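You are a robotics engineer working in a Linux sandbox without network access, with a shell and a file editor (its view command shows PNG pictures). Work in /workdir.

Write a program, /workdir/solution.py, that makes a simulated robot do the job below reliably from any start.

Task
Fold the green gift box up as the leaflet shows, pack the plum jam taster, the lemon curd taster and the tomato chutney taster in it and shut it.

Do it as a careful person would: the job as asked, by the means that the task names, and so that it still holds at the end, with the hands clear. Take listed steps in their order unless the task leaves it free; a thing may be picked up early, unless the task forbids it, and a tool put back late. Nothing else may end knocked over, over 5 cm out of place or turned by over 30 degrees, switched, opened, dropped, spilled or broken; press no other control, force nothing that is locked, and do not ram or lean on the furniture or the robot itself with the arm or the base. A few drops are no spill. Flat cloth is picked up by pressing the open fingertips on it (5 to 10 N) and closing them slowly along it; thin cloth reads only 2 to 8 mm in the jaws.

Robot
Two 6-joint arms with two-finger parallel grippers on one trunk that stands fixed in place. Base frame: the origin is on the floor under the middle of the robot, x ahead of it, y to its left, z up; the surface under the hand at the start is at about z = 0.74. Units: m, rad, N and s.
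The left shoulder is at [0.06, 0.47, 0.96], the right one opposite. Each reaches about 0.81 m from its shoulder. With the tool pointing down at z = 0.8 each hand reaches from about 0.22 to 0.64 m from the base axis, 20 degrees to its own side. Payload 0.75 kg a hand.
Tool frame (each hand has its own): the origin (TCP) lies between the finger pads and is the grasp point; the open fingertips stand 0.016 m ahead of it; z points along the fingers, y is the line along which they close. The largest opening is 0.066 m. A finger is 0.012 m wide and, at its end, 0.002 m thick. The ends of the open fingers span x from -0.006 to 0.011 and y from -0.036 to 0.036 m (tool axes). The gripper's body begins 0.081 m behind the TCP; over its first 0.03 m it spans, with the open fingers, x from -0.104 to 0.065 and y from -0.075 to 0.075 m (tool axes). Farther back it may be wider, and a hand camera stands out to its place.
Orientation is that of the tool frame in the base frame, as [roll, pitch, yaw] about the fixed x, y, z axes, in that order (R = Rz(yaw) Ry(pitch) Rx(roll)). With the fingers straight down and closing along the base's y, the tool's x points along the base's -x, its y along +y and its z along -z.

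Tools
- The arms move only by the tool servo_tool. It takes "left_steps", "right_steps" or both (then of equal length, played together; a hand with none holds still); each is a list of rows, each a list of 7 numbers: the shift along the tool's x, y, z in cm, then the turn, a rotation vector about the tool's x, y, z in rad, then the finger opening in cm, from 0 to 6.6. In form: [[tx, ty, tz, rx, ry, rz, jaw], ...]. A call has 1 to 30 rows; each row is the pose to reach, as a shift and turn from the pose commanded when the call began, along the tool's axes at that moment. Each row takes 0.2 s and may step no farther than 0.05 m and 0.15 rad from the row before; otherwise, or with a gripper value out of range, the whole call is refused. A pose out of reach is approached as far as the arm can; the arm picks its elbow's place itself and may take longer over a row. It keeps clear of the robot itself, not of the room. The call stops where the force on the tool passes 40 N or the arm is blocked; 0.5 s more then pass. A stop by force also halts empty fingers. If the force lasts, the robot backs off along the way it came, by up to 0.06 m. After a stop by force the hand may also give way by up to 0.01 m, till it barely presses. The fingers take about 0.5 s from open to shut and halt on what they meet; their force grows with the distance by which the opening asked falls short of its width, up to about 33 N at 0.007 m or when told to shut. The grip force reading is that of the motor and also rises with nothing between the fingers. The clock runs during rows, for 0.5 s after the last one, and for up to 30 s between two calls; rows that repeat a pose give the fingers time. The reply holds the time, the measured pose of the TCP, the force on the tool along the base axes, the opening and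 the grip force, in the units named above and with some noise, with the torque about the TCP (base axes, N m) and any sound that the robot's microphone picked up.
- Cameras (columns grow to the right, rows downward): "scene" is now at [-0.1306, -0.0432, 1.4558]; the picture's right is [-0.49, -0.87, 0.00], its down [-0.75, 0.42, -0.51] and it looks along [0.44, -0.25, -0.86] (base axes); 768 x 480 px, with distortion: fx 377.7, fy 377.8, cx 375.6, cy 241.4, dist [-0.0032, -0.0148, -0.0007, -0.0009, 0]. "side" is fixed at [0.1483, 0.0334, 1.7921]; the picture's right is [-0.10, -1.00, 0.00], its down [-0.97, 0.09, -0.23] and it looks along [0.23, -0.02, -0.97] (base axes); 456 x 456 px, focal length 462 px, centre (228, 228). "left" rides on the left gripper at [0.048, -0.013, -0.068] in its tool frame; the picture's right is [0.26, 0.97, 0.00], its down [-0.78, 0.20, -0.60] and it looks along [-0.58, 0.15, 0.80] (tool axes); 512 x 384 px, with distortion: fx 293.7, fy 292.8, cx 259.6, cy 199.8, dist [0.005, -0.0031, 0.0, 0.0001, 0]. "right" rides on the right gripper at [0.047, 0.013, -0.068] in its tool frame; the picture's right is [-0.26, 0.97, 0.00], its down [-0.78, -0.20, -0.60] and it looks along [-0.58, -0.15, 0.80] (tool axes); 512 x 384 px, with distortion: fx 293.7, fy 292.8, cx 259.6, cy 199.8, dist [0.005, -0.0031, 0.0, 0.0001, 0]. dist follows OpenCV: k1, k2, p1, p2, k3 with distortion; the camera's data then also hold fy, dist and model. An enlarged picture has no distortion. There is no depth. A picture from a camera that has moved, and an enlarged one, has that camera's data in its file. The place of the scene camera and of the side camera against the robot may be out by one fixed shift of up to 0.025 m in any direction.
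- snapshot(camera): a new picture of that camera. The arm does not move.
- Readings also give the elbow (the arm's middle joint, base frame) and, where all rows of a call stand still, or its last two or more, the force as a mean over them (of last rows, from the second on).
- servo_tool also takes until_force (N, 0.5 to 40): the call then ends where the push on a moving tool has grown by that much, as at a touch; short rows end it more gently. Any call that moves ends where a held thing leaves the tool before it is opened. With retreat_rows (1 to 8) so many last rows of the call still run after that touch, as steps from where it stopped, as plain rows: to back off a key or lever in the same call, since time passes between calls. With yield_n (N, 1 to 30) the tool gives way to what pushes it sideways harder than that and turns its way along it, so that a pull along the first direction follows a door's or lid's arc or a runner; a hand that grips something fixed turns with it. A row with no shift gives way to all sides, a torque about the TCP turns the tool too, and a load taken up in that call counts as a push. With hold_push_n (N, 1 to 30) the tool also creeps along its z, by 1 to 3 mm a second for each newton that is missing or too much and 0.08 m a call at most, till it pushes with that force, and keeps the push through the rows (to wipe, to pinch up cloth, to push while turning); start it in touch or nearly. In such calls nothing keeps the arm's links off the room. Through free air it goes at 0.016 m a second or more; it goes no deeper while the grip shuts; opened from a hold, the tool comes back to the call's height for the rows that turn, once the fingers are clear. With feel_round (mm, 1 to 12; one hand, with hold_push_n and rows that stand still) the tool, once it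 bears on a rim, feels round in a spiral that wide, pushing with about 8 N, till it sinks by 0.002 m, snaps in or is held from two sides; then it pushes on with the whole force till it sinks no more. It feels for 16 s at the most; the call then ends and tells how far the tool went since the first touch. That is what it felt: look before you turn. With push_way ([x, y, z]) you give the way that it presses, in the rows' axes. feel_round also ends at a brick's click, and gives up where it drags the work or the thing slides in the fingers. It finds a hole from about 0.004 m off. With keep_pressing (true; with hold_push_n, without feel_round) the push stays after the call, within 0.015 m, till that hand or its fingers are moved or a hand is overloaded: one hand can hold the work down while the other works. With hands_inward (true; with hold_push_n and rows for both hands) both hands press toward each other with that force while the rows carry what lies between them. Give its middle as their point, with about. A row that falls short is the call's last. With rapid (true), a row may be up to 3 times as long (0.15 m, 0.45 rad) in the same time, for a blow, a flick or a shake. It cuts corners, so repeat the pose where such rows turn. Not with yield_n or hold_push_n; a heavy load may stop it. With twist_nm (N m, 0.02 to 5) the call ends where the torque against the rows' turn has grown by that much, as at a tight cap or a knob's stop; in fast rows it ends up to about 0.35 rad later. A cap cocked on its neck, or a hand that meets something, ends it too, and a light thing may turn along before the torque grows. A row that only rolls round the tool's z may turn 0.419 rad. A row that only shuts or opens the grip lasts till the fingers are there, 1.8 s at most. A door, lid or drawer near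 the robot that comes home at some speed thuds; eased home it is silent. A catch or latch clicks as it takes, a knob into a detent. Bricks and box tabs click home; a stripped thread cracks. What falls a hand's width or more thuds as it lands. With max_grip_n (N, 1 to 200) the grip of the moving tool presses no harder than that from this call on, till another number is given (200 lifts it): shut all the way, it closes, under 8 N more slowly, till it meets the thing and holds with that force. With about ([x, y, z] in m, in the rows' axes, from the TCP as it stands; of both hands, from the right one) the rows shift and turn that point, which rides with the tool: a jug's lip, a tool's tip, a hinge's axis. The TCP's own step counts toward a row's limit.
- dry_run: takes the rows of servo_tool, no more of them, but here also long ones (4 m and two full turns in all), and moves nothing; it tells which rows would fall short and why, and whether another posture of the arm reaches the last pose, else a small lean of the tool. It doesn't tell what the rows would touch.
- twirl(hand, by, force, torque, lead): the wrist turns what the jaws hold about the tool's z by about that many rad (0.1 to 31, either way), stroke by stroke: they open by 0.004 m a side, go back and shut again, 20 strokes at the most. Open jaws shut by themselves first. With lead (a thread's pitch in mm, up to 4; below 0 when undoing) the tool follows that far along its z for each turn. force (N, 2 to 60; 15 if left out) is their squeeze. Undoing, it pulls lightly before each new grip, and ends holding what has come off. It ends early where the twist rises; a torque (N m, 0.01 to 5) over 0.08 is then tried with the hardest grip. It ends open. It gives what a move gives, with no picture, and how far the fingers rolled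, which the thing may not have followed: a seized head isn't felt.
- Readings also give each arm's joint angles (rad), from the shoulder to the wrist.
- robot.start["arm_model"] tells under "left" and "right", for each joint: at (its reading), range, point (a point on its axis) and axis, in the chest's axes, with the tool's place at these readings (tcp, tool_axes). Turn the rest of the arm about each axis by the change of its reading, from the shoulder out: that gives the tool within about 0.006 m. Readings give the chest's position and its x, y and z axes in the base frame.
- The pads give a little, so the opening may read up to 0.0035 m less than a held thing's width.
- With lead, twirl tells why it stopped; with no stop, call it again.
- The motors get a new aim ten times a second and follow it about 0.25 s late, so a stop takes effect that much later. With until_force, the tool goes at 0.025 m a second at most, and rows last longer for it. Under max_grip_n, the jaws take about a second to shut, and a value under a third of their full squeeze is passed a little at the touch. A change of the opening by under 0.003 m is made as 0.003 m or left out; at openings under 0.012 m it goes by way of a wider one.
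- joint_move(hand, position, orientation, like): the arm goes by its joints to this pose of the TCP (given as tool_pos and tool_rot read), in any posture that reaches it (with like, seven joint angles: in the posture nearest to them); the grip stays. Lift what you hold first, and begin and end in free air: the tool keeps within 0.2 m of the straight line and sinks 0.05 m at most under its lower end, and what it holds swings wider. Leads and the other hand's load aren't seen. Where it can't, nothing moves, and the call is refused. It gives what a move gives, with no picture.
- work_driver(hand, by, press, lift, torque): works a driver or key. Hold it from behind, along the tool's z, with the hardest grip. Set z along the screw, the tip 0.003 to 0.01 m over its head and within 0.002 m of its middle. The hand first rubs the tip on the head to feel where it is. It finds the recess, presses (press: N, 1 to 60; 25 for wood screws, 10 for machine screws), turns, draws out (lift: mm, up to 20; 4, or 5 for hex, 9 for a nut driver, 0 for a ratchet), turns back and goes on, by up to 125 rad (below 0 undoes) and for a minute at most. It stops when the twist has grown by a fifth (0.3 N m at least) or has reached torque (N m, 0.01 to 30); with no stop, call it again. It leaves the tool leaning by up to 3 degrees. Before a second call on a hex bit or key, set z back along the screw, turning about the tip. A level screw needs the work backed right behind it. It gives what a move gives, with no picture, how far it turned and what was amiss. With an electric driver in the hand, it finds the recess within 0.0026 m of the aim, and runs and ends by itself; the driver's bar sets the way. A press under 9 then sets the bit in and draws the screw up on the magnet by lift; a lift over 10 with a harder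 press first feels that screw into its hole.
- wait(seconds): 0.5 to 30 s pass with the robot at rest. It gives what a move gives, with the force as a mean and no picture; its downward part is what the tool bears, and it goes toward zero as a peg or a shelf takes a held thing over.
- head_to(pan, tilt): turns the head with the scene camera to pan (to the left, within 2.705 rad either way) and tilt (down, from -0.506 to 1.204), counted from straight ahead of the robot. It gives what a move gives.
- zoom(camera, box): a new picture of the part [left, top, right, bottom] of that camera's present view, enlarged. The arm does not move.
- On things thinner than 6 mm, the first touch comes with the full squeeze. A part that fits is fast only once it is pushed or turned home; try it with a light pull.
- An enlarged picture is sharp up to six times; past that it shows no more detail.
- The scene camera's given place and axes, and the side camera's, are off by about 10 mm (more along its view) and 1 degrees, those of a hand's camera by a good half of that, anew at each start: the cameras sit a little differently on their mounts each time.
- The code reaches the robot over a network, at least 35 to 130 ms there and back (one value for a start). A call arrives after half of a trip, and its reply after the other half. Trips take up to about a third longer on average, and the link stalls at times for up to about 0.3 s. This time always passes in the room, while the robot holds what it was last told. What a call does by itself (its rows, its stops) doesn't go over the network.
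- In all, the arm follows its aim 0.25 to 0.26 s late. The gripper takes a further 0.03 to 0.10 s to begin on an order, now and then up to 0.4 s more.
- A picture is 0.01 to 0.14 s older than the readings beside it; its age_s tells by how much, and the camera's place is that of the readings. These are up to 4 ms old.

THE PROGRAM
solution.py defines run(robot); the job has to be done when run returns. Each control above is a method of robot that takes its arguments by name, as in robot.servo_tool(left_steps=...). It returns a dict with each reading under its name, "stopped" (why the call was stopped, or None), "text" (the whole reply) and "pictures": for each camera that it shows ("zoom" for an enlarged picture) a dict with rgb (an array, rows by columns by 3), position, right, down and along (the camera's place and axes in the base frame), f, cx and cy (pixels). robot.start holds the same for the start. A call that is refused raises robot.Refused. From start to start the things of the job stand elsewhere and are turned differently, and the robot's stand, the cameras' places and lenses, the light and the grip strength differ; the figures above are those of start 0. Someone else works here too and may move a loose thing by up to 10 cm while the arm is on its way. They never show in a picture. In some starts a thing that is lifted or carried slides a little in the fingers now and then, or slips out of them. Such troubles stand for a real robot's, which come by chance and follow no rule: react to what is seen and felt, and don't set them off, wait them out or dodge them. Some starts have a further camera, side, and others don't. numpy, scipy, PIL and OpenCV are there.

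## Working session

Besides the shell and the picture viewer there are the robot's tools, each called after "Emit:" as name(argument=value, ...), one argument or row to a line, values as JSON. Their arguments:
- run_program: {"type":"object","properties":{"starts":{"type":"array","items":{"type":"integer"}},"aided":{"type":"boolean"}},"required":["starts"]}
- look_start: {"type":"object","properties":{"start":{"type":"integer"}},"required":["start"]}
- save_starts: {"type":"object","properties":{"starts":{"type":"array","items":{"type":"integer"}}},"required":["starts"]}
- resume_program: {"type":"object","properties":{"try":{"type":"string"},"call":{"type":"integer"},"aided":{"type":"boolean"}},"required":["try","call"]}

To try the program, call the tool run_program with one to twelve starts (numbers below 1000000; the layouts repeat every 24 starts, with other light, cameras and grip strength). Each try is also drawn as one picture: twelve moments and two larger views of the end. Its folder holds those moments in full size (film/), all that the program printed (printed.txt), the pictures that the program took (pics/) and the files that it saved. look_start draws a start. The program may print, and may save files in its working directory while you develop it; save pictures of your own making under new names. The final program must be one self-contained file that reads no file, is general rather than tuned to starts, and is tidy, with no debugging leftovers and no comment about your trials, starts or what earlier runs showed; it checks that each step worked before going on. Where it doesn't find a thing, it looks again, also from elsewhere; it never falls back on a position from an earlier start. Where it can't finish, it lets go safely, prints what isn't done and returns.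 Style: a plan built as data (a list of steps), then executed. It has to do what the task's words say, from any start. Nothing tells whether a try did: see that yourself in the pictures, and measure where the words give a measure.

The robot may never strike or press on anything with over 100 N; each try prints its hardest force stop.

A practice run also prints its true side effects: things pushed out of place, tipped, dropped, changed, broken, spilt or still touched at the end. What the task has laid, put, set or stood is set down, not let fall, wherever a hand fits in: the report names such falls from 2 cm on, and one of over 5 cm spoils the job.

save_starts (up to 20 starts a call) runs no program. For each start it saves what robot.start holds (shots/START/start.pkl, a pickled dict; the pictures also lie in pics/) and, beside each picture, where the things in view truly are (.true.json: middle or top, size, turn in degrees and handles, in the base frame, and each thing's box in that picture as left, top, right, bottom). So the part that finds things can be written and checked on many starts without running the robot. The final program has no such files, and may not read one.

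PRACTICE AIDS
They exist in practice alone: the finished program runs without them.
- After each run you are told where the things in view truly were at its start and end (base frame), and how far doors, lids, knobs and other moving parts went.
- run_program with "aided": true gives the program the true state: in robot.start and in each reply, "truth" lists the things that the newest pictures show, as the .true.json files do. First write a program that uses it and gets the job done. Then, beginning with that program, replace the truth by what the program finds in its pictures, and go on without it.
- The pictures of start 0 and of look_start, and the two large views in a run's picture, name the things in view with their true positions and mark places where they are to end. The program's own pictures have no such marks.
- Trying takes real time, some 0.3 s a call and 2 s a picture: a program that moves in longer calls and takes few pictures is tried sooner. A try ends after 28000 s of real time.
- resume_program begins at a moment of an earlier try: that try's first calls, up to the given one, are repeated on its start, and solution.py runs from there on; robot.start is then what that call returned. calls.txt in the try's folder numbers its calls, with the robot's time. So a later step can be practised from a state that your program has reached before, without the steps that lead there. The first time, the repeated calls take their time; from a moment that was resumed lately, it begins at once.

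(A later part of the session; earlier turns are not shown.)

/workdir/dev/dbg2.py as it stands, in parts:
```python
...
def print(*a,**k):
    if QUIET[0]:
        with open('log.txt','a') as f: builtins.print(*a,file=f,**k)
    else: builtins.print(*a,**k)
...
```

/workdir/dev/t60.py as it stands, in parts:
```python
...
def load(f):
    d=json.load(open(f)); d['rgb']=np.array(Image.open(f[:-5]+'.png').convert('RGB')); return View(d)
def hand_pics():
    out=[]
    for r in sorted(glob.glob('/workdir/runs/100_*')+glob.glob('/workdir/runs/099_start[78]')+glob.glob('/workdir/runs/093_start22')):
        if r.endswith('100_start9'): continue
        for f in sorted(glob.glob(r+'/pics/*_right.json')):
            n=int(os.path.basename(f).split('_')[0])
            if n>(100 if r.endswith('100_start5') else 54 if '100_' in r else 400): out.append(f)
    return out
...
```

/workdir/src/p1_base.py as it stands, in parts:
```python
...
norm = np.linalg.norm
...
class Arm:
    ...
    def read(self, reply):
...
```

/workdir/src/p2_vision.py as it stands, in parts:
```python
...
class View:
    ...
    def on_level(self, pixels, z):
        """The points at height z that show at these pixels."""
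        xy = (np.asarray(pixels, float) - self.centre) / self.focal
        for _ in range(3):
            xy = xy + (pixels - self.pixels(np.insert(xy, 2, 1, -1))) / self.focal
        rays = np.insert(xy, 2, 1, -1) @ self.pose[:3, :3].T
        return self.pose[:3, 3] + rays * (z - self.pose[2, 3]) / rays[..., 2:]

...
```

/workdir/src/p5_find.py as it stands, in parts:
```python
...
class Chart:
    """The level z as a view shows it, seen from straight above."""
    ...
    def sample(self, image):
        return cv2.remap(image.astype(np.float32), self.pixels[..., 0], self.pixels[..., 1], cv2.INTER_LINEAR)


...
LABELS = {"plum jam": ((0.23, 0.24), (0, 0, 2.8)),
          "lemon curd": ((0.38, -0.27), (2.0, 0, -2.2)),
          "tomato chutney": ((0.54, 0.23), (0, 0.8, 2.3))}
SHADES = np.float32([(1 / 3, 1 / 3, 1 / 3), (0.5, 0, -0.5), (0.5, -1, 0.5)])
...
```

```bash
cd /workdir && cat src/p8_steps.py src/p9_plan.py
```

```text
# ---------------------------------------------------------------- folding

def for_hand(hand, make, rows):
    """Aims made for the left side from rows of arguments, on this hand's side."""
    return [mirrored(make(*row), SIDE[hand]) for row in rows]


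def feel_table(job, hand, edge):
    """The height beside a rim at which the fingertip just clears the table."""
    job.place(hand, [edge.at_rim(0, 7, 6)])
    before = np.inf
    for level in (-2, -4.5, -7, -9.5):
        job.play(hand, [edge.at_rim(0, 7, level)], 2)
        height = level + job.rig.miss(hand)[2]
        if before - height < 0.8:
            return height + 0.8
        before = height
    raise Failed("the finger does not find the table")


def lift_rim(job, hand, edge, top, seconds):
    """Lift a flat panel's rim by friction till it stays off the table, then get under it and bend it up to top."""
    def seat(force):
        job.place(hand, [edge.at_rim(0, 6, level + 3)])
        job.play(hand, [edge.at_rim(0, 5, level)] + [edge.at_rim(0, 0, level, f) for f in (1, force / 2, force)], 1.5)

    squeeze = (5, 6.5, 4, 8)[job.attempt % 4]
    job.approach(hand, [edge.at_rim(0, 7, 120), edge.at_rim(0), edge.behind(14), edge.behind(top)])
    level = feel_table(job, hand, edge)
    seat(squeeze)
    job.play(hand, [edge.at_rim(angle, 0, level, squeeze) for angle in (3, 21)], 0.9, ease=0.008)
    job.dwell(5)
    job.play(hand, [edge.at_rim(12, 0, level, squeeze / 2), edge.at_rim(8, 2, level), edge.at_rim(6, 6, level)], 2, ease=0.004)
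    seat(4)
    job.play(hand, [edge.at_rim(4, 0, level - 1, 4), edge.behind(14, squeeze=4), edge.behind(20, squeeze=3)], 1.5, ease=0.008)
    job.play(hand, [edge.behind(angle, squeeze=2) for angle in np.linspace(26, top, 5)], 5)
    job.dwell(seconds)
    off = edge.behind(top / 3, 14)
    job.play(hand, [edge.behind(top - 10), edge.behind(top / 2, 4), off, drawn_back(off, 0, 70)], 8)


def by_the_ear(wall, slants):
    """Aims that bring a finger under a flat wall's lifted ear, and aims that then pinch the ear and raise the wall."""
    beside = fork(wall, 0, -66, slants[0], -33, 60)
    way_in = [drawn_back(beside, 0, 60), drawn_back(beside, 0, 12), drawn_back(beside, -2, 2)]
    lift = [fork(wall, 0, depth, slants[0], -33, 60) for depth in (-58, -7)] + [fork(wall, 10, -7, slants[1], -35, 20)]
    lift += [fork(wall, 24, -7, slants[2], -31, 0)] * 3
    return way_in, lift + [fork(wall, angle, -7, 17, lean, 0) for angle, lean in ((45, -15), (62, 0), (80, 4), (95, 4))]


def raise_back_wall(job):
    """Lift the back wall by its ear, take it in the jaws and bend it well past upright."""
    def at(*row):
        return fork("back", *row)

    angle = job.box.angles["back"]
    over = [at(a, 20, 17, lean, 0, down) for a, lean, down in (
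        (78, 4, 12), (95, 5, 12), (108, 5, 11), (120, 6, 10), (131 + 4 * min(job.attempt, 2), 6, 9))]
    if angle < 50:
        way_in, lift = by_the_ear("back", (0, 4, 12))
        slide = [at(74, -7, 17, 4, 0), at(70, -7, 17, 4, 24), at(70, -7, 17, 4, 24), at(70, 20, 17, 4, 24)]
    else:
        beside = at(angle - 4, -70, 17, 0, 40)
        way_in, lift, slide = [drawn_back(beside, 0, 90), beside], [], [at(angle - 4, 20, 17, 0, 40)]
    job.approach("left", way_in + lift + slide + over)
    job.place("left", way_in[1:])
    if lift:
        job.play("left", lift, 6)
        job.dwell(2)
    job.play("left", slide + [at(74, 20, 17, 4, 0)] * 4 + over[:1], 7)
    job.expect(job.box.changed(angles={"back": 78}))
    job.release()
    job.firm("left", over[1:], limit=5, ways=LEVEL)
    job.dwell()
    job.play("left", [at(110, 20, 17, 5, 0, 8), at(90, 20, 17, 4, 0, 4), at(80, 20, 17, 3, 0)], 8)
    beside = at(72, -70, 18, 0, 30)
    job.play("left", [at(72, 20, 17, 0, 30)] * 2 + [beside, drawn_back(beside, 0, 90)], 12)


def lift_front_wall(job):
    """Lift the front wall by its ear till it stays half way up."""
    way_in, lift = by_the_ear("front", (-15, -10, 2))
    beside = fork("front", 58, -70, 17, -8, 40)
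    way_out = [fork("front", 62, -7, 17, 0, 0)] + [fork("front", 58, -7, 17, -4, 40)] * 2 + [beside, drawn_back(beside, 0, 90)]
    job.approach("left", way_in + lift + way_out)
    job.place("left", way_in[1:])
    job.play("left", lift, 6)
    job.dwell(2)
    job.play("left", way_out, 10)


def raise_front_wall(job):
    """Push the front wall over from behind, far enough for it to spring back upright."""
    edge, angle = Edge((-56.5, -30), -U, 64, -1), job.box.angles["front"]
    behind = edge.behind(angle - 6, 12)
    job.approach("left", [drawn_back(behind, 0, 90), behind, edge.behind(149)])
    job.place("left", [drawn_back(behind, 0, 90), behind], 15)
    job.play("left", [edge.behind(angle), edge.behind(max(angle, 75))], 5)
    job.firm("left", [edge.behind(a) for a in (95, 115, 135, 142, 149)], limit=10)
    job.dwell()
    off = edge.behind(76, 6)
    job.play("left", [edge.behind(a) for a in (125, 105, 85)] + [off, drawn_back(off, 0, 90)], 10)


def fold_over(job, hand, angle, way):
    """Bend an ear or a wing square with the outer finger, then pinch it flat against its panel so that it stays."""
    job.approach(hand, sum(way.values(), []))
    if angle < 50:
        job.place(hand, way["first"][:1])
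        job.play(hand, way["first"][1:], 10)
        job.firm(hand, way["bend"])
        job.dwell(2)
    job.place(hand, way["again"], 15)
    job.firm(hand, way["over"])
    job.dwell()
    job.play(hand, way["out"], 12)


def ear_way(hand, wall):
    stands, depth = (76, -16) if wall == "back" else (82, -19)

    def aims(*rows):
        return for_hand(hand, lambda more, *rest: at_ear(wall, stands + more, *rest), rows)

    first, out = aims((0, 70, 44, 22, True), (0, 46, 44, 22, True)), aims((8, depth, 44, 8), (4, 62, 44, 12))
    return dict(above=[drawn_back(first[0], 10, 110)], first=first,
                bend=aims((0, 44, 78, -12, True), (0, 38, 93, -27, True), (0, 24, 104, -38, True),
                          (0, 6, 108, -42, True), (0, -10, 106, -40, True)),
                again=aims((0, 60, 106, -40, True), (2, 58, 24, 20)),
                over=aims((2, 20, 24, 20), (3, 2, 28, 20), (5, depth, 26, 14), (8, depth, 12, 1.5)),
                out=out + [drawn_back(out[-1], 10, 110)])


def fold_ear(job, hand, wall):
    fold_over(job, hand, job.box.angles[f"{hand} {wall} ear"], ear_way(hand, wall))


def fold_wing(job, hand):
    def aims(*rows):
        return for_hand(hand, lambda *row: at_wing(job.box.angles, *row), rows)

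    first = aims((75, 44, 22), (48, 44, 22))
    fold_over(job, hand, job.box.angles[f"{hand} wing"], dict(
        above=[drawn_back(first[0], 20)], first=first,
        bend=aims((47, 79, -13), (41, 95, -29), (26, 107, -41), (6, 111, -45), (-12, 108, -42)),
        again=aims((65, 108, -42), (62, 24, 20)),
        over=aims((24, 24, 20), (2, 28, 20), (-24, 26, 14), (-24, 7.5, 1.5)),
        out=aims((-24, 50, 8), (62, 50, 12))))


def raise_side_wall(job, hand):
    """Lift a side wall from under its rim till it stays half way up."""
    def aims(*rows):
        return for_hand(hand, lambda *row: on_side_wall(*row[:4], 0, *row[4:]), rows)

    first = aims((0, 20, 14, 42, 0, 24), (0, 20, 14, 42, 0))
    up = aims((15, 24, 16, 45, 0), (35, 28, 16, 45, 10), (55, 34, 16, 45, 35), (75, 45, 18, 45, 55), (80, 52, 18, 45, 58))
    back = aims((60, 36, 18, 45, 40), (45, 22, 18, 45, 30, 12))
    job.approach(hand, [drawn_back(first[0], 20, 70)] + first + up)
    job.place(hand, first[:1])
    job.play(hand, first[1:], 6)
    job.firm(hand, up)
    job.dwell()
    job.play(hand, back + [drawn_back(back[-1], 20, 60)], 10)


def is_locked(job, hand):
    return hand in job.locked


def roll_side_wall(job, hand):
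    """Roll a side wall in over the ears, pinch its tabs across the floor and work them down into their slots."""
    def aims(*rows):
        return for_hand(hand, lambda *row: on_side_wall(*row[:4], 33, *row[4:]), rows)

    def at(*row, **options):
        return at_side_wall(SIDE[hand], *row, **options)

    angles, clicks = job.box.angles, job.rig.clicks
    outer, rolled = angles[f"{hand} outer"], angles[f"{hand} top"] + angles[f"{hand} inner"]
    first = aims((min(outer - 3, 80), min(rolled, 22), 18, 45, 30, 14))
    roll = aims(*[row for row in ((55, 34, 16, 45, 35), (75, 45, 18, 45, 55), (84, 62, 18, 45, 58)) if row[0] > outer],
                (88, 80, 20, 35), (90, 100, 20, 25), (90, 125, 16, 12), (90, 142, 10, 4), (90, 152, 9, 0))
    if rolled > 75:
        first, roll = aims((88, 80, 20, 35, 51, 60)), roll[-5:]
    if hand not in job.locked:
        job.approach(hand, [drawn_back(first[0], 20, 60)] + first + roll)
        job.place(hand, first)
        for aim in roll:
            job.firm(hand, [aim])
            if norm(job.rig.miss(hand)) > 14:
                raise Failed("the wall does not roll in")
        for _ in range(3):
            for width, jaw in ((28, 28), (22, 20), (16, 10), (11, 3)):
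                job.play(hand, [at(18, jaw, middle=95 - width / 2)] * 3, 4)
            job.rig.limit_grip(hand, 6)
            job.dwell(1)
            for height, force in ((16, 4), (13, 8), (10, 12)):
                job.play(hand, [at(height, 3, force)], 2)
            job.play(hand, [at(10, 3)] + [at(10, 20)] * 2)
            job.rig.limit_grip(hand, 200)
            if job.rig.clicks > clicks:
                job.lock(hand)
                break
        job.play(hand, [at(13, 28)] * 2)
    else:
        job.approach(hand, [at(150, 28), at(13, 28)])
        job.place(hand, [at(150, 28)])
    job.place(hand, [at(80, 28), at(80, 4, middle=88)], 15)
    job.play(hand, [at(72, 4, force, 88) for force in (8, 16, 24)], 3)
    job.dwell(2)
    job.play(hand, [at(72, 4, middle=88), at(85, 4), drawn_back(at(85, 4), 60)], 15)
    if job.rig.clicks > clicks:
        job.lock(hand)


def fold_flap(job):
    """Take the flap in the jaws and bend it well past square."""
    start, peak = job.box.angles["flap"], 135 + 6 * min(job.attempt, 2)
    rest = 0.62 * peak - 6

    def at(angle, jaw):
        return at_flap(job.box.angles, angle, jaw)

    turn = [at(angle, 0) for angle in np.linspace(start, peak, 6)[1:]]
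    job.approach("left", [drawn_back(at(start, 30), 50), at(start, 30)] + turn)
    job.place("left", [drawn_back(at(start, 30), 35)])
    job.play("left", [at(start, 30)], 12)
    job.play("left", [at(start, 0)] * 4)
    job.firm("left", turn, 9, 4)
    job.dwell()
    job.play("left", [at(peak - 25, 0), at(rest, 0)], 9)
    job.play("left", [at(rest, 24)] * 3 + [drawn_back(at(rest, 24), 60)], 15)


def shut_lid(job):
    """Bring the lid down by its corner, keeping the flap bent in so that it passes inside the front wall."""
    first = with_jaw(over_corner(0, 77, -24), 56)
    way = [over_corner(*row) for row in ((15, 84, -18), (30, 97, -3), (42, 109, 8), (52, 112, 15), (60, 112, 21),
                                         (66, 110, 24), (69, 104, 22, 0, 60), (80, 97, 12, 0, 66), (90, 90, 5, 0, 66),
                                         (91, 90, 5, 5, 66))]
    job.approach("left", [drawn_back(first, 10, 50), first] + way)
    job.place("left", [drawn_back(first, 10, 15)])
    job.play("left", [first], 10)
    job.firm("left", way, 6, 4)
    job.dwell()
    job.play("left", [Aim(way[-1].pose), drawn_back(way[-1], 0, 10), drawn_back(way[-1], 0, 80)], 8)


# ---------------------------------------------------------------- packing

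CARRY_HEIGHT = 82


def is_packed(job, name):
    return name in job.packed


def grasp_azimuth(job, name, tilt, put):
    """The side from which the right hand can take a jar with most room and then go on to put."""
    arm, foot = job.rig.arms["right"], job.jars[name]
    others = [JAR_POINTS + other for key, other in job.jars.items() if key != name]
    things = cKDTree(np.vstack([job.box.points(), *others]))
    radial, best = np.degrees(np.arctan2(*(foot - arm.points[0])[1::-1])), (-np.inf, None)
    for turn in sorted(range(-180, 90, 10), key=lambda turn: abs(turn + 30)):
        grasp = at_jar(foot, tilt, radial + turn, 58)
        above = drawn_back(grasp, 0, CARRY_HEIGHT)
        room = min(*room_for([grasp], things), 9)
        if room > best[0] + 0.5 and arm.posture([above.pose, grasp.pose, above.pose, put.pose]) is not None:
            best = room, radial + turn
    if best[0] < -4:
        raise Failed(f"the right hand can't get at the {name}")
    return best[1]


def pack_jar(job, name, place, tilt):
    """Stand a jar at a place on the box's floor; tilt keeps the hand clear of the lid."""
    rig, arm = job.rig, job.rig.arms["right"]
    job.survey()
    job.find_jars()
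    if name not in job.jars:
        raise Failed(f"the {name} is not in sight")

    def put(jaw, up):
        return job.placed(drawn_back(at_jar(np.array([*place, CARD]), tilt, 0, jaw), 0, up))

    def take(jaw, up):
        return drawn_back(at_jar(job.jars[name], tilt, azimuth, jaw), 0, up)

    azimuth = grasp_azimuth(job, name, tilt, put(30, CARRY_HEIGHT))
    rig.travel("right", [aim.pose for aim in (take(58, 90), take(58, 0), take(58, 90), put(30, CARRY_HEIGHT), put(30, 0))])
    for height in (70, 35):
        rig.move({"right": [take(58, height)] * 2}, free=True)
        rig.settle(["right"])
        foot = find_jar(rig.look("right"), name, job.jars[name][:2] - 45, job.jars[name][:2] + 45, JAR_FOOT)
        if foot is None or (height < 50 and norm(foot - job.jars[name]) > 10):
            raise Failed(f"the {name} is not under the hand")
        job.jars[name] = foot
    rig.move({"right": [take(58, 22), take(58, 0)]}, 12, free=True)
    rig.settle(["right"])
    rig.move({"right": [take(30, 0)] * 4})
    if abs(arm.width - JAR_WIDTH + 2) > 3:
        raise Failed(f"the {name} is not in the jaws")
    rig.move({"right": [take(30, 20), take(30, CARRY_HEIGHT)]}, 15, holding=True)
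    rig.move({"right": [put(30, CARRY_HEIGHT)]}, 25, holding=True)
    for height, pace in ((50, 15), (7, 10)):
        rig.move({"right": [put(30, height)]}, pace, free=True, holding=True)
        rig.settle(["right"])
    rig.move({"right": [put(30, -1.5)]}, 3, holding=True)
    rig.move({"right": [put(50, -1)] * 3})
    rig.move({"right": [put(50, 20), drawn_back(put(50, 20), 20, 50)]}, 12)
    wanted = carry(job.box.pose, (*place, CARD))
    foot = find_jar(rig.look("right"), name, wanted[:2] - 45, wanted[:2] + 45, wanted[2])
    if foot is not None and norm(foot - wanted) < 9:
        job.packed.add(name)
        del job.jars[name]
    job.clear_view()


# ---------------------------------------------------------------- the plan

class Step:
    """An action, with where the box stands and how it is held for it. It is done when the creases in gives
    together fall short of their usual angles by less than slack, and check, if there is one, agrees."""

    def __init__(self, text, action, arguments=(), station=None, hold=None, gives=None, slack=12, check=None):
        self.text, self.action, self.arguments = text, action, arguments
        self.station, self.hold = station, hold
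        self.gives, self.slack, self.check = gives or {}, slack, check
        self.failures = 0

    def has_result(self, job):
        short = sum(usual - job.box.angles[name] for name, usual in self.gives.items())
        return short < self.slack and (self.check is None or self.check(job, self.arguments[0]))

    def perform(self, job):
        job.attempt = self.failures
        if self.station:
            self.station.bring(job)
            job.take_hold(self.hold)
        self.action(job, *self.arguments)
        if self.gives:
            job.clear_view(self.gives)
            job.survey(self.gives)
        if not self.has_result(job):
            found = [f"the {name} crease stands at {job.box.angles[name]:.0f} degrees" for name in self.gives]
            raise Failed(", ".join(found) or "it is not where it should be")


def ear_step(hand, wall, station, hold):
    return Step(f"fold the {hand} {wall} ear in", fold_ear, (hand, wall), station, hold, {f"{hand} {wall} ear": 88}, 14)


def side_wall_steps(hand, station, hold, rolling_station, rolling_hold):
    outer, top, inner = (f"{hand} {part}" for part in ("outer", "top", "inner"))
    return [
        Step(f"lift the rim of the {hand} side wall", lift_rim, (hand, side_edge(SIDE[hand]), 68, 3), station, hold,
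             {inner: 8, top: 8, outer: 0}, 8),
        Step(f"raise the {hand} side wall", raise_side_wall, (hand,), station, hold, {outer: 48}, 18),
        Step(f"roll the {hand} side wall in", roll_side_wall, (hand,), rolling_station, rolling_hold,
             {outer: 90, top: 90, inner: 90}, 40, is_locked),
    ]


def pack_step(name, place, tilt, station):
    return Step(f"pack the {name}", pack_jar, (name, place, tilt), station, check=is_packed)


def make_plan():
    for_back = Station(340, 225, 0, ahead=range(-80, 1, 8))
    for_front = Station(380, 222, -2)
    for_right_ears = Station(365, 222, -9, ahead=range(-20, 31, 10), turns=range(-12, 9, 4), ways=[
        sum(ear_way("right", "front").values(), []), sum(ear_way("right", "back").values(), []),
        [side_edge(RIGHT).at_rim(0, 7), side_edge(RIGHT).behind(62)],
        for_hand("right", on_side_wall, [(0, 20, 14, 42, 0, 0, gap) for gap in (24, 0)])])
    for_sides = Station(335, 120, 0)
    for_jars = Station(345, 105, 40)
    for_lid = Station(340, 100, 0)
    back_pin = Pin("right", (12, -50), 42, 52, 60)
    front_pin = Pin("right", (28, -70), 48, 84, 16)
    left_pin = Pin("left", (-5, 30), 25, 90, 40)
    inner_pin = Pin("right", (-10, -25), 18, 70, 6, roll=165, height=190)
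    right_grip = FrontHold("right")
    return [
        Step("find the blank", find_box),
        Step("calibrate the arms on the blank", calibrate_on_blank),
        Step("slide the blank into place and calibrate there", calibrate_on_blank, (), for_back),
        Step("lift the left back ear", lift_rim, ("left", Edge((85, 90), V, 51.5, 1), 46, 1), for_back, back_pin,
             {"left back ear": 19, "back": 0}, 10),
        Step("raise the back wall", raise_back_wall, (), for_back, back_pin, {"back": 73}, 9),
        Step("lift the left front ear", lift_rim, ("left", Edge((-85, 90), V, 51.5, 1), 46, 1), for_front, front_pin,
             {"left front ear": 19, "front": 0}, 10),
        Step("lift the front wall", lift_front_wall, (), for_front, front_pin, {"front": 52, "left front ear": 8}, 28),
        Step("raise the front wall", raise_front_wall, (), for_front, front_pin, {"front": 87}, 13),
        ear_step("left", "front", for_front, front_pin),
        ear_step("left", "back", for_front, front_pin),
        ear_step("right", "front", for_right_ears, left_pin),
        ear_step("right", "back", for_right_ears, left_pin),
        *side_wall_steps("right", for_right_ears, left_pin, for_sides, LidHold()),
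        *side_wall_steps("left", for_sides, inner_pin, for_sides, inner_pin),
        pack_step("plum jam", (24, 0), 27, for_jars),
        pack_step("lemon curd", (-15, 31), 17, for_jars),
        pack_step("tomato chutney", (-15, -31), 17, for_jars),
        Step("fold the flap", fold_flap, (), for_lid, right_grip, {"flap": 78}, 10),
        Step("fold the left wing", fold_wing, ("left",), for_lid, right_grip, {"left wing": 98}),
        Step("fold the right wing", fold_wing, ("right",), for_lid, FrontHold("left"), {"right wing": 98}),
        Step("shut the lid", shut_lid, (), for_lid, TopHold(), {"lid": 90}, 6),
        Step("take the hands away", Job.release),
    ]


def recover(job, plan, index):
    """After a failed step: clear the hands, see how things stand and give the step to go on with."""
    job.back_off()
    if plan[index].station is None:
        return index
    before, step = plan[index - 1:index + 1]
    job.survey({name: job.box.angles[name] for name in before.gives} | step.gives, -100)
    if not before.has_result(job):
        return index - 1
    return index + bool(step.gives and step.has_result(job))


def execute(job, plan, attempts=4):
    """Do the steps in turn, each till it has worked; gives those that are left undone."""
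    index, troubles = 0, (Failed, job.rig.robot.Refused)
    while index < len(plan) and plan[index].failures < attempts:
        try:
            plan[index].perform(job)
            index += 1
        except troubles as trouble:
            print(f"Could not {plan[index].text}: {trouble}.")
            plan[index].failures += 1
            try:
                index = recover(job, plan, index)
            except troubles as further:
                print(f"Could not recover: {further}.")
    return plan[index:]


def run(robot):
    undone = execute(Job(robot), make_plan())
    print("Not done: " + "; ".join(step.text for step in undone) if undone else "The box is packed and shut.")
```

```bash
cd /workdir && cat dev/dbg2.py dev/e59.py dev/t60.py dev/lg.sh dev/off2.py; ls runs | tail -30
```

```text
# ======================= dev layer
import pickle, sys, time, traceback
np.set_printoptions(linewidth=200, suppress=True, precision=1)
def short(n): return ''.join(w[0] for w in n.split()[3:])
NAMES={'fw':'front','bw':'back','l':'lid','tf':'flap'}
for _s in('left','right'): NAMES.update({_s[0]+'fe':_s+' front ear',_s[0]+'be':_s+' back ear',_s[0]+'ow':_s+' outer',_s[0]+'wt':_s+' top',_s[0]+'iw':_s+' inner',_s[0]+'lw':_s+' wing'})
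ABBR={v:k for k,v in NAMES.items()}
import builtins
QUIET=[False]
def print(*a,**k):
    if QUIET[0]:
        with open('log.txt','a') as f: builtins.print(*a,file=f,**k)
    else: builtins.print(*a,**k)
class Counted:
    def __init__(s,robot,n=0): s.__dict__.update(robot=robot,n=n,truth={},t=0,fresh=set())
    def __getattr__(s,k):
        v=getattr(s.robot,k)
        if k in('start','Refused'): return v
        def f(**kw):
            s.n+=1
            r=v(**kw); s.t=r.get('time',s.t)
            s.truth.update({t['name']:t for t in r.get('truth',[])}); s.fresh={t['name'] for t in r.get('truth',[])}
            if r.get('stopped'): print('  STOP',s.n,r['stopped'][11:].replace('the held thing left the tool; the commanded pose is now the measured one','slid')[:90])
            m=[l for l in r.get('text','').split('\n') if l.startswith('heard')]
            if m: print('  HEARD',s.n,m[0][7:60])
            return r
        return f
def true_box(c):
    b=c.truth.get('green gift box')
    return None if b is None else flat_pose(b['centre'][0]*1000,b['centre'][1]*1000,b['yaw']+90)
def true_angles(c): return {NAMES[short(n)]:t['now'] for n,t in c.truth.items() if 'now' in t and n in c.fresh and short(n) in NAMES}
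def true_jars(c): return {n[:-7]:np.array(t['centre'])*1000 for n,t in c.truth.items() if n.endswith(' taster') and 'goal' not in n}
class _P(pickle.Pickler):
    def persistent_id(s,o):
        if isinstance(o,Counted): return ('robot',)
        if isinstance(o,type) and globals().get(o.__name__) is o: return ('cls',o.__name__)
        if id(o) in _SHARED: return ('shared',_SHARED[id(o)])
        return None
_SHARED={}
def share(plan):
    for i,st in enumerate(plan):
        for a in('station','hold'):
            if getattr(st,a) is not None: _SHARED.setdefault(id(getattr(st,a)),(st.text,a))
def save(job,text):
    c=job.rig.robot; keep=job.blank_views
    if len(job.blanks)>1: job.blank_views=[]
    with open(f'ck{c.n}.pkl','wb') as f: _P(f).dump((job,text))
    job.blank_views=keep
def load(path,n,robot,plan):
    c=Counted(robot,n)
    class U_(pickle.Unpickler):
        def persistent_load(s,p):
            if p[0]=='shared': return getattr([st for st in plan if st.text==p[1][0]][0],p[1][1])
            return c if p[0]=='robot' else globals()[p[1]]
    job,text=U_(open(f'/workdir/runs/{path}/ck{n}.pkl','rb')).load()
    if robot is not None and 'left_tool_pos' in robot.start: job.rig.note(robot.start)
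    return job,text
_fit=Sighting.fit
def _fit2(self,box,doubtful):
    out=_fit(self,box,doubtful); _fit2.all.append((self,box,list(doubtful),out)); return out
_fit2.all=[]; Sighting.fit=_fit2
_survey=Job.survey
def _survey2(job,likely=None,*a):
    c=job.rig.robot; n0=c.n; doubtful=list(likely or ()); _fit2.all=[]
    try: _survey(job,likely,*a)
    finally:
        sg,guess,dbt,(box,sup)=([f for f in _fit2.all if f[3][0] is job.box] or _fit2.all)[-1]; T=true_box(c); ta=true_angles(c); v=sg.view
        if T is not None:
            e=(inv(T)@box.pose)[:2,3]; ey=(yaw_of(box.pose)-yaw_of(T)+180)%360-180
            bad={k:a for k,a in ta.items() if k in doubtful or abs(a-box.angles[k])>8}|{k:np.nan for k in doubtful if k not in ta}
            line=f"  s{c.n} {np.round(box.pose[:2,3]).astype(int)} {yaw_of(box.pose):.0f} err{np.round(e).astype(int)}{ey:.0f} q{sup:.2f} "+' '.join(f'{ABBR[k]}={box.angles[k]:.0f}/{a:.0f}' for k,a in bad.items())+(f" tilt{c.truth['green gift box']['tilt']}" if c.truth['green gift box']['tilt']>1 else '')
            if c.n-n0>1 or bad or norm(e)>3 or abs(ey)>1.5 or sup<0.55: print(line)
        with open(f'sv{c.n}.pkl','wb') as f: pickle.dump(dict(rgb=v.rgb,pose=v.pose,focal=v.focal,centre=v.centre,guess=(guess.pose,guess.angles),fit=(box.pose,box.angles),doubtful=dbt,T=T,true=ta,balls=job.rig.balls(),support=sup),f)
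Job.survey=_survey2
_perform=Step.perform
STOP_AT=None
class Halt(BaseException): pass
def _perform2(step,job):
    c=job.rig.robot
    save(job,step.text)
    if step.text==STOP_AT: raise Halt()
    print(f'#{c.n} t{c.t:.0f} {step.text}'+(f' (try {step.failures+1})' if step.failures else ''))
    try: _perform(step,job)
    except (Failed,c.Refused) as e:
        print('  FAILED',c.n,[f'{t.name}:{t.lineno}' for t in traceback.extract_tb(e.__traceback__)][2:])
        raise
    if step.action is pack_jar or step.action is calibrate_on_blank:
        tj=true_jars(c); print('  jars',{k[0]:np.round(v[:2]-tj[k][:2]).astype(int).tolist() if k in tj else None for k,v in job.jars.items()},{k[0]:np.round(carry(inv(true_box(c)),tj[k])).astype(int).tolist() for k in job.packed if k in tj})
Step.perform=_perform2
_cal=calibrate
def calibrate(arms,views,blanks):
    se,B=_cal(arms,views,blanks); T=true_box(_C[0])
    print('  cal',[len(v.rim[0]) for v in views[-1]],*(() if T is None else ((inv(T)@B)[:3,3],round(yaw_of(B)-yaw_of(T),1))))
    return se,B
_choose=Station.choose
def _choose2(st,job):
    T=_choose(st,job); d=T[:2,3]-st.places[0][:2,3]; t=yaw_of(T)-yaw_of(st.places[0])
    if norm(d)>1 or abs(t)>1: print('  station shift',d,round(t))
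    return T
Station.choose=_choose2
_C=[None]
def start(robot,resume=None,stop=None,attempts=4):
    global STOP_AT
    QUIET[0]=True; STOP_AT=stop; plan=make_plan(); share(plan)
    if resume:
        t0=float(re.search(r'time: ([\d.]+)',robot.start['text'])[1]) if 'time' not in robot.start else robot.start['time']
        when=lambda r: [float(l.split()[1]) for l in open(f'/workdir/runs/{r[0]}/calls.txt') if l.split()[0]==str(r[1])][0]
        plan0=plan; pick=min(resume,key=lambda r: abs(when(r)-t0)); STOP_AT=pick[2] if len(pick)>2 else stop
        job,text=load(*pick[:2],robot,plan); k=[s.text for s in plan].index(text); plan=[Step('-',lambda job:0)]+plan[k:]
    else: job=Job(Counted(robot))
    _C[0]=job.rig.robot; _J[0]=job
    try: undone=execute(job,plan,attempts)
    except Halt: print('halted',job.rig.robot.n); return job
    QUIET[0]=False; print('UNDONE' if undone else 'DONE',job.rig.robot.n,job.rig.robot.t,undone[0].text if undone else '')
    return job
_note=Rig.note; _last={}
def _note2(rig,reply):
    _note(rig,reply); c=rig.robot
    if not isinstance(c,Counted) or not QUIET[0] or _J[0] is None or _J[0].box is None: return reply
    fr=[f for f in traceback.extract_stack()[:-1] if f.name not in('send','command','relax','move','follow','play','place','firm','settle','swing','go_round','travel','approach','park','dwell','clear_view','fold_over')][-1]
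    B=_J[0].box.pose; R=B[:3,:3].T; T=true_box(c); I=lambda v: ','.join(f'{x:.0f}' for x in v)
    out=f'{c.n} {fr.name}:{fr.lineno}'
    for h,a in rig.arms.items():
        if np.abs(a.q-PARKED).max()<0.1: continue
        p=tip_of(inv(B)@a.goal); key=(h,'g')
        if key in _last and norm(_last[key]-tip_of(a.goal))<0.01 and _J[0].hold is not None and _J[0].hold.hand==h: out+=f' {h[0].upper()}|F{norm(a.force):.0f} m{I(R@rig.miss(h))}'
        else: out+=f' {h[0].upper()}[{I(p)}] m{",".join(f"{x:.1f}" for x in R@rig.miss(h))} p{I(R@a.push)} F{I(R@a.force)} w{a.width:.0f}'
        _last[key]=tip_of(a.goal)
    if T is not None:
        b=c.truth['green gift box']; out+=f" box{I(carry(inv(B),np.array(b['centre'])*1000))},{(yaw_of(T)-yaw_of(B)+180)%360-180:.0f}"+(f" t{b['tilt']}" if b['tilt'] else '')
    if fr.name=='pack_jar':
        for n,t in c.truth.items():
            if n.endswith(' taster') and n in c.fresh:
                p=carry(inv(B),np.array(t['centre'])*1000)
                if norm(p-_last.get(n,0))>1.5 or t.get('tilt'): out+=f" {n[0]}[{I(p)}]"+(f"t{t['tilt']}" if t.get('tilt') else ''); _last[n]=p
    for k,v in true_angles(c).items():
        if abs(v-_last.get(k,0))>STEP_: out+=f' {ABBR[k]}={v:.0f}'; _last[k]=v
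    with open('trace.txt','a') as f: f.write(out+'\n')
    return reply
Rig.note=_note2
_J=[None]; STEP_=1.5
_mp=make_plan
def fake(job):
    job.expect(Box(flat_pose(345,105,40))); Job.survey=lambda *a:0
class NoStation:
    def bring(s,job): pass
def make_plan():
    p=_mp(); packs=[s for s in p if s.action is pack_jar]
    for s in packs: s.station=NoStation()
    return p[:2]+[Step('fake',fake)]+packs
def save(*a): pass
exec(open('/workdir/dev/off2.py').read())
from PIL import Image
def load(f):
    d=json.load(open(f)); d['rgb']=np.array(Image.open(f[:-5]+'.png').convert('RGB')); return View(d)
def hand_pics():
    out=[]
    for r in sorted(glob.glob('/workdir/runs/100_*')+glob.glob('/workdir/runs/099_start[78]')+glob.glob('/workdir/runs/093_start22')):
        if r.endswith('100_start9'): continue
        for f in sorted(glob.glob(r+'/pics/*_right.json')):
            n=int(os.path.basename(f).split('_')[0])
            if n>(100 if r.endswith('100_start5') else 54 if '100_' in r else 400): out.append(f)
    return out
if __name__=='__main__':
    fs=hand_pics(); print(len(fs)); print(json.load(open(fs[0])).keys())
    C=[]
    for f in fs:
        v=load(f); c=v.on_level(np.array([[256.,150]]),782)[0]
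        ch=Chart(v,782,c[:2]-60,c[:2]+60,1.0); C.append(np.uint8(ch.sample(v.rgb.astype(np.float32)))[:120,:120])
    while len(C)%12: C.append(0*C[0])
    Image.fromarray(np.vstack([np.hstack(C[i:i+12]) for i in range(0,len(C),12)])).save('/tmp/m.png')
#!/bin/bash
# lg.sh run [from call] : compact log
f=/workdir/runs/$1/log.txt
awk -v from=${2:-0} '/^#/{n=substr($1,2)+0} n>=from' $f | grep -v '^  s[0-9]* .*q[0-9.]* $' | grep -v "FAILED [0-9]* \[\]" | sed 's/\/nan//g; s/ degrees//g; s/ crease stands at//g; s/^Could not [^:]*:/  ->/; s/^#\([0-9]*\) t[0-9]* /#\1 /; s/^  s\([0-9]*\) \[[^]]*\] [-0-9]* /  s\1 /; s/ the / /g' | cut -c1-130
import pickle,json,sys,os,glob
exec(''.join(open(f).read() for f in sorted(glob.glob('/workdir/src/p[1-9]*.py'))))
np.set_printoptions(linewidth=200, suppress=True, precision=1)
S=lambda k: pickle.load(open(f'/workdir/shots/{k}/start.pkl','rb'))
def TR(k):
    o={}
    for c in('scene','side','left','right'):
        try:
            for t in json.load(open(f'/workdir/shots/{k}/pics/000_{c}.true.json'))['things']: o[t['name']]=t
        except FileNotFoundError: pass
    return o
091_start0
092_start0
093_start1
093_start15
093_start19
093_start22
093_start4
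093_start8
094_start1
094_start15
095_start4
096_start1
096_start15
096_start4
097_start4
098_start19
098_start4
098_start8
099_start10
099_start16
099_start7
099_start8
100_start0
100_start1
100_start11
100_start2
100_start3
100_start5
100_start6
100_start9
```

```bash
cd /workdir && cat > dev/t61.py <<'E'
exec(open('/workdir/dev/t60.py').read().split("if __name__")[0])
fs=hand_pics()
y,x=np.mgrid[-20:21,-20:21]; radius,sector=np.hypot(x,y),np.floor(np.arctan2(y,x)*4/np.pi)%8
label,gold=(10<radius)&(radius<13),(15<radius)&(radius<18)
mean=lambda im,p: cv2.filter2D(im,-1,np.float32(p/p.sum()))
rows=[]
for f in fs:
    v=load(f); c=v.on_level(np.array([[256.,150]]),782)[0]
    ch=Chart(v,782,c[:2]-60,c[:2]+60,1.0)
    sh=np.log(ch.sample(v.smooth)+15)@SHADES.T
    st=np.array([mean(sh,label&(sector==i))-mean(sh,gold&(sector==i)) for i in range(8)])
    red=st[...,2]; 
    out=[]
    for nm,(hue,w) in LABELS.items():
        s=np.sign(hue[1])*red; sc=s.mean(0)-s.std(0)-0.3*norm((mean(sh[...,1:],label)-hue)/(0.27,0.4),axis=-1)**2
        i=np.unravel_index(sc.argmax(),sc.shape); out.append((sc.max(),nm,i))
    b=max(out); i=b[2]
    print(f.split('runs/')[1].replace('/pics','')[:-11],b[1][:3],f'{b[0]:.2f}',i[0],i[1],np.round(mean(sh,label)[i],2).tolist().__repr__()[:0],' '.join(f'{a:.2f}' for a in mean(sh,label)[i]),'|',' '.join(f'{a:.2f}' for a in st.mean(0)[i]),'|',' '.join(f'{a:.2f}' for a in st.std(0)[i]))
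E
python3 dev/t61.py | sort -k2,2 -s
```

```text
099_start7/909 lem 0.04 44 64  5.16 0.45 -0.30 | 0.51 0.03 -0.09 | 0.18 0.06 0.02
099_start7/912 lem 0.05 83 72  5.15 0.37 -0.23 | 0.25 0.12 -0.10 | 0.48 0.05 0.05
099_start7/955 lem 0.05 50 75  5.17 0.43 -0.28 | 0.39 0.04 -0.08 | 0.29 0.06 0.02
099_start7/959 lem 0.02 58 68  4.92 0.50 -0.31 | 0.34 0.13 -0.14 | 0.38 0.12 0.06
099_start8/781 lem 0.13 52 66  5.28 0.42 -0.32 | 0.52 0.03 -0.15 | 0.20 0.07 0.01
099_start8/783 lem 0.03 59 60  4.81 0.50 -0.28 | 0.30 0.12 -0.13 | 0.28 0.08 0.04
100_start0/096 lem 0.04 67 62  5.06 0.52 -0.35 | 0.74 0.12 -0.15 | 0.29 0.04 0.02
100_start1/090 lem 0.04 52 62  4.83 0.48 -0.28 | 0.06 0.12 -0.11 | 0.27 0.07 0.03
100_start1/104 lem 0.05 53 62  4.71 0.48 -0.28 | -0.01 0.12 -0.10 | 0.31 0.06 0.02
100_start1/122 lem 0.04 52 62  4.79 0.48 -0.28 | 0.05 0.12 -0.11 | 0.26 0.06 0.03
100_start11/122 lem 0.03 67 75  5.12 0.32 -0.26 | 0.15 0.10 -0.09 | 0.26 0.09 0.05
100_start2/111 lem 0.05 63 79  5.07 0.36 -0.21 | 0.02 0.14 -0.11 | 0.19 0.08 0.05
100_start5/126 lem 0.06 61 56  4.80 0.49 -0.32 | 0.31 0.15 -0.15 | 0.38 0.09 0.04
100_start6/128 lem -0.06 63 83  5.19 0.27 -0.20 | 0.09 0.05 -0.04 | 0.24 0.11 0.04
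093_start22/837 plu 0.40 56 58  4.51 0.18 0.34 | -0.37 -0.13 0.47 | 0.27 0.10 0.04
093_start22/841 plu 0.29 62 58  4.22 0.18 0.29 | -0.54 -0.14 0.40 | 0.34 0.16 0.10
099_start7/874 plu 0.43 51 57  4.24 0.23 0.33 | -0.21 -0.19 0.47 | 0.13 0.05 0.03
099_start7/879 plu 0.36 54 58  3.80 0.29 0.37 | -0.28 -0.16 0.49 | 0.34 0.03 0.08
099_start7/926 plu 0.41 46 66  3.63 0.25 0.33 | -0.26 -0.14 0.47 | 0.21 0.04 0.05
099_start7/931 plu 0.20 59 64  3.36 0.20 0.24 | -0.35 -0.21 0.34 | 0.23 0.08 0.14
099_start8/755 plu 0.44 57 53  4.20 0.26 0.36 | -0.25 -0.17 0.51 | 0.13 0.03 0.04
099_start8/758 plu 0.42 61 58  3.85 0.29 0.39 | -0.32 -0.16 0.52 | 0.23 0.02 0.04
100_start0/059 plu 0.45 63 59  4.39 0.22 0.37 | -0.26 -0.15 0.54 | 0.26 0.06 0.06
100_start0/064 plu 0.44 68 62  4.22 0.26 0.43 | -0.08 -0.14 0.58 | 0.34 0.04 0.06
100_start0/083 plu 0.27 56 62  4.47 0.16 0.24 | -0.40 -0.11 0.38 | 0.36 0.14 0.09
100_start0/114 plu 0.08 64 119  4.58 0.24 0.07 | -0.44 -0.02 0.22 | 0.20 0.08 0.08
100_start1/060 plu 0.40 57 56  3.81 0.27 0.29 | -0.30 -0.17 0.45 | 0.15 0.03 0.04
100_start1/062 plu 0.37 61 59  3.42 0.27 0.32 | -0.44 -0.18 0.45 | 0.23 0.03 0.06
100_start1/079 plu 0.15 57 69  4.63 0.23 0.15 | -0.43 -0.03 0.27 | 0.29 0.15 0.10
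100_start11/059 plu 0.39 53 57  4.39 0.15 0.29 | -0.35 -0.14 0.46 | 0.30 0.10 0.05
100_start11/063 plu 0.31 58 55  4.01 0.15 0.25 | -0.60 -0.14 0.41 | 0.30 0.13 0.07
100_start11/086 plu 0.14 58 70  4.79 0.12 0.16 | -0.45 -0.05 0.29 | 0.19 0.10 0.09
100_start2/056 plu 0.32 57 62  4.62 0.23 0.20 | -0.28 -0.10 0.35 | 0.14 0.04 0.03
100_start2/058 plu 0.24 59 61  4.24 0.23 0.15 | -0.38 -0.14 0.29 | 0.21 0.05 0.04
100_start2/079 plu 0.08 60 72  4.78 0.19 0.10 | -0.55 0.06 0.17 | 0.09 0.05 0.04
100_start2/143 plu 0.17 62 77  5.10 0.29 0.14 | 0.37 -0.02 0.31 | 0.39 0.13 0.10
100_start3/055 plu 0.34 60 56  4.56 0.22 0.23 | -0.34 -0.10 0.38 | 0.23 0.09 0.05
100_start3/061 plu 0.32 61 53  4.30 0.23 0.24 | -0.34 -0.14 0.38 | 0.13 0.07 0.06
100_start3/078 plu 0.11 58 61  4.92 0.18 0.12 | -0.45 0.04 0.21 | 0.10 0.08 0.07
100_start3/086 plu 0.15 119 84  4.99 0.35 0.20 | -0.42 0.20 0.24 | 0.05 0.04 0.03
100_start3/090 plu 0.09 119 75  5.07 0.31 0.14 | -0.48 0.26 0.18 | 0.03 0.02 0.04
100_start3/111 plu 0.14 61 119  4.91 0.17 0.17 | -0.21 -0.06 0.25 | 0.28 0.15 0.08
100_start3/121 plu 0.13 62 103  4.91 0.18 0.15 | -0.41 -0.00 0.25 | 0.13 0.10 0.09
100_start3/124 plu 0.03 56 99  5.07 0.13 0.07 | 0.94 -0.04 0.20 | 0.65 0.09 0.06
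100_start3/139 plu 0.05 65 116  4.85 0.18 0.15 | -0.24 -0.01 0.18 | 0.24 0.11 0.10
100_start3/150 plu 0.15 61 101  4.79 0.19 0.15 | -0.46 0.01 0.24 | 0.13 0.10 0.07
100_start3/155 plu 0.12 60 98  4.93 0.17 0.14 | 0.24 0.02 0.23 | 0.78 0.08 0.07
100_start3/176 plu 0.09 61 119  4.91 0.16 0.17 | -0.16 -0.05 0.21 | 0.28 0.15 0.09
100_start5/102 plu 0.28 58 50  4.11 0.14 0.25 | -0.51 -0.15 0.36 | 0.31 0.13 0.05
100_start5/117 plu 0.18 52 63  4.74 0.11 0.21 | -0.32 -0.09 0.32 | 0.25 0.11 0.08
100_start5/145 plu 0.08 55 119  4.71 0.19 0.07 | -0.35 -0.02 0.20 | 0.17 0.06 0.06
100_start6/063 plu 0.43 49 59  4.52 0.18 0.32 | -0.26 -0.15 0.48 | 0.29 0.09 0.03
100_start6/069 plu 0.35 56 57  4.09 0.20 0.28 | -0.63 -0.14 0.42 | 0.24 0.11 0.07
100_start6/092 plu 0.16 56 71  4.94 0.15 0.18 | -0.36 -0.03 0.29 | 0.17 0.12 0.09
093_start22/868 tom 0.20 45 9  4.51 0.58 0.30 | 0.01 0.16 0.35 | 0.25 0.05 0.13
093_start22/873 tom 0.34 47 0  4.34 0.66 0.43 | 0.27 0.21 0.49 | 0.22 0.02 0.01
093_start22/901 tom 0.43 58 67  4.59 0.54 0.35 | -0.13 0.21 0.50 | 0.37 0.10 0.04
093_start22/905 tom 0.42 62 61  4.37 0.57 0.39 | -0.10 0.22 0.51 | 0.38 0.12 0.04
099_start7/982 tom 0.44 45 74  4.64 0.55 0.33 | -0.13 0.19 0.49 | 0.36 0.12 0.03
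099_start7/987 tom 0.41 56 65  4.07 0.57 0.39 | -0.28 0.19 0.53 | 0.47 0.13 0.07
099_start8/806 tom 0.45 53 65  4.67 0.55 0.33 | -0.04 0.17 0.49 | 0.22 0.07 0.02
099_start8/808 tom 0.43 58 62  4.48 0.61 0.40 | -0.10 0.21 0.54 | 0.25 0.06 0.04
100_start0/092 tom 0.21 119 54  4.63 0.40 0.21 | -0.61 0.22 0.32 | 0.19 0.02 0.03
100_start0/124 tom 0.43 58 66  4.60 0.55 0.33 | -0.15 0.21 0.49 | 0.38 0.12 0.04
100_start0/127 tom 0.41 65 57  4.26 0.55 0.37 | -0.08 0.19 0.49 | 0.41 0.11 0.04
100_start0/144 tom 0.34 69 74  4.70 0.50 0.30 | -0.17 0.20 0.45 | 0.38 0.13 0.09
100_start1/094 tom 0.18 9 37  4.10 0.56 0.30 | -0.17 0.13 0.36 | 0.17 0.07 0.16
100_start1/109 tom 0.13 8 36  4.22 0.55 0.29 | -0.16 0.10 0.33 | 0.18 0.09 0.19
100_start1/126 tom 0.19 8 36  4.03 0.59 0.35 | -0.39 0.18 0.39 | 0.33 0.09 0.17
100_start11/097 tom 0.20 59 0  4.64 0.54 0.34 | 0.17 0.10 0.34 | 0.05 0.05 0.13
100_start11/102 tom 0.34 67 0  4.38 0.54 0.23 | 0.31 0.15 0.40 | 0.11 0.03 0.06
100_start11/129 tom 0.41 53 67  4.66 0.50 0.31 | -0.12 0.20 0.49 | 0.37 0.10 0.05
100_start11/134 tom 0.43 58 59  4.35 0.52 0.35 | -0.05 0.21 0.50 | 0.35 0.11 0.04
100_start11/152 tom 0.24 61 74  4.85 0.42 0.24 | -0.15 0.18 0.39 | 0.35 0.12 0.10
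100_start2/088 tom 0.40 74 17  4.56 0.55 0.28 | 0.11 0.18 0.44 | 0.21 0.04 0.03
100_start2/093 tom 0.23 79 13  4.43 0.57 0.25 | -0.01 0.15 0.32 | 0.18 0.04 0.09
100_start2/117 tom 0.35 48 63  4.71 0.48 0.25 | -0.02 0.13 0.41 | 0.13 0.04 0.04
100_start2/123 tom 0.37 56 63  4.19 0.59 0.32 | -0.16 0.23 0.44 | 0.18 0.02 0.05
100_start5/124 tom 0.35 54 0  4.56 0.51 0.24 | 0.20 0.13 0.41 | 0.07 0.03 0.05
100_start5/150 tom 0.38 51 63  4.67 0.47 0.33 | -0.11 0.18 0.47 | 0.35 0.09 0.04
100_start5/153 tom 0.40 58 55  4.42 0.51 0.37 | -0.01 0.19 0.48 | 0.37 0.10 0.04
100_start5/170 tom 0.25 56 73  4.80 0.41 0.28 | -0.11 0.17 0.40 | 0.35 0.12 0.08
100_start6/103 tom 0.36 79 16  4.85 0.48 0.29 | -0.00 0.17 0.43 | 0.40 0.13 0.05
100_start6/106 tom 0.18 86 9  4.78 0.49 0.31 | 0.13 0.11 0.37 | 0.28 0.06 0.17
100_start6/138 tom 0.37 51 71  4.85 0.47 0.29 | -0.08 0.18 0.44 | 0.31 0.12 0.04
100_start6/141 tom 0.42 57 61  4.45 0.53 0.36 | -0.21 0.21 0.50 | 0.34 0.11 0.05
100_start6/155 tom 0.23 63 79  4.99 0.42 0.24 | -0.12 0.17 0.37 | 0.29 0.13 0.08
```

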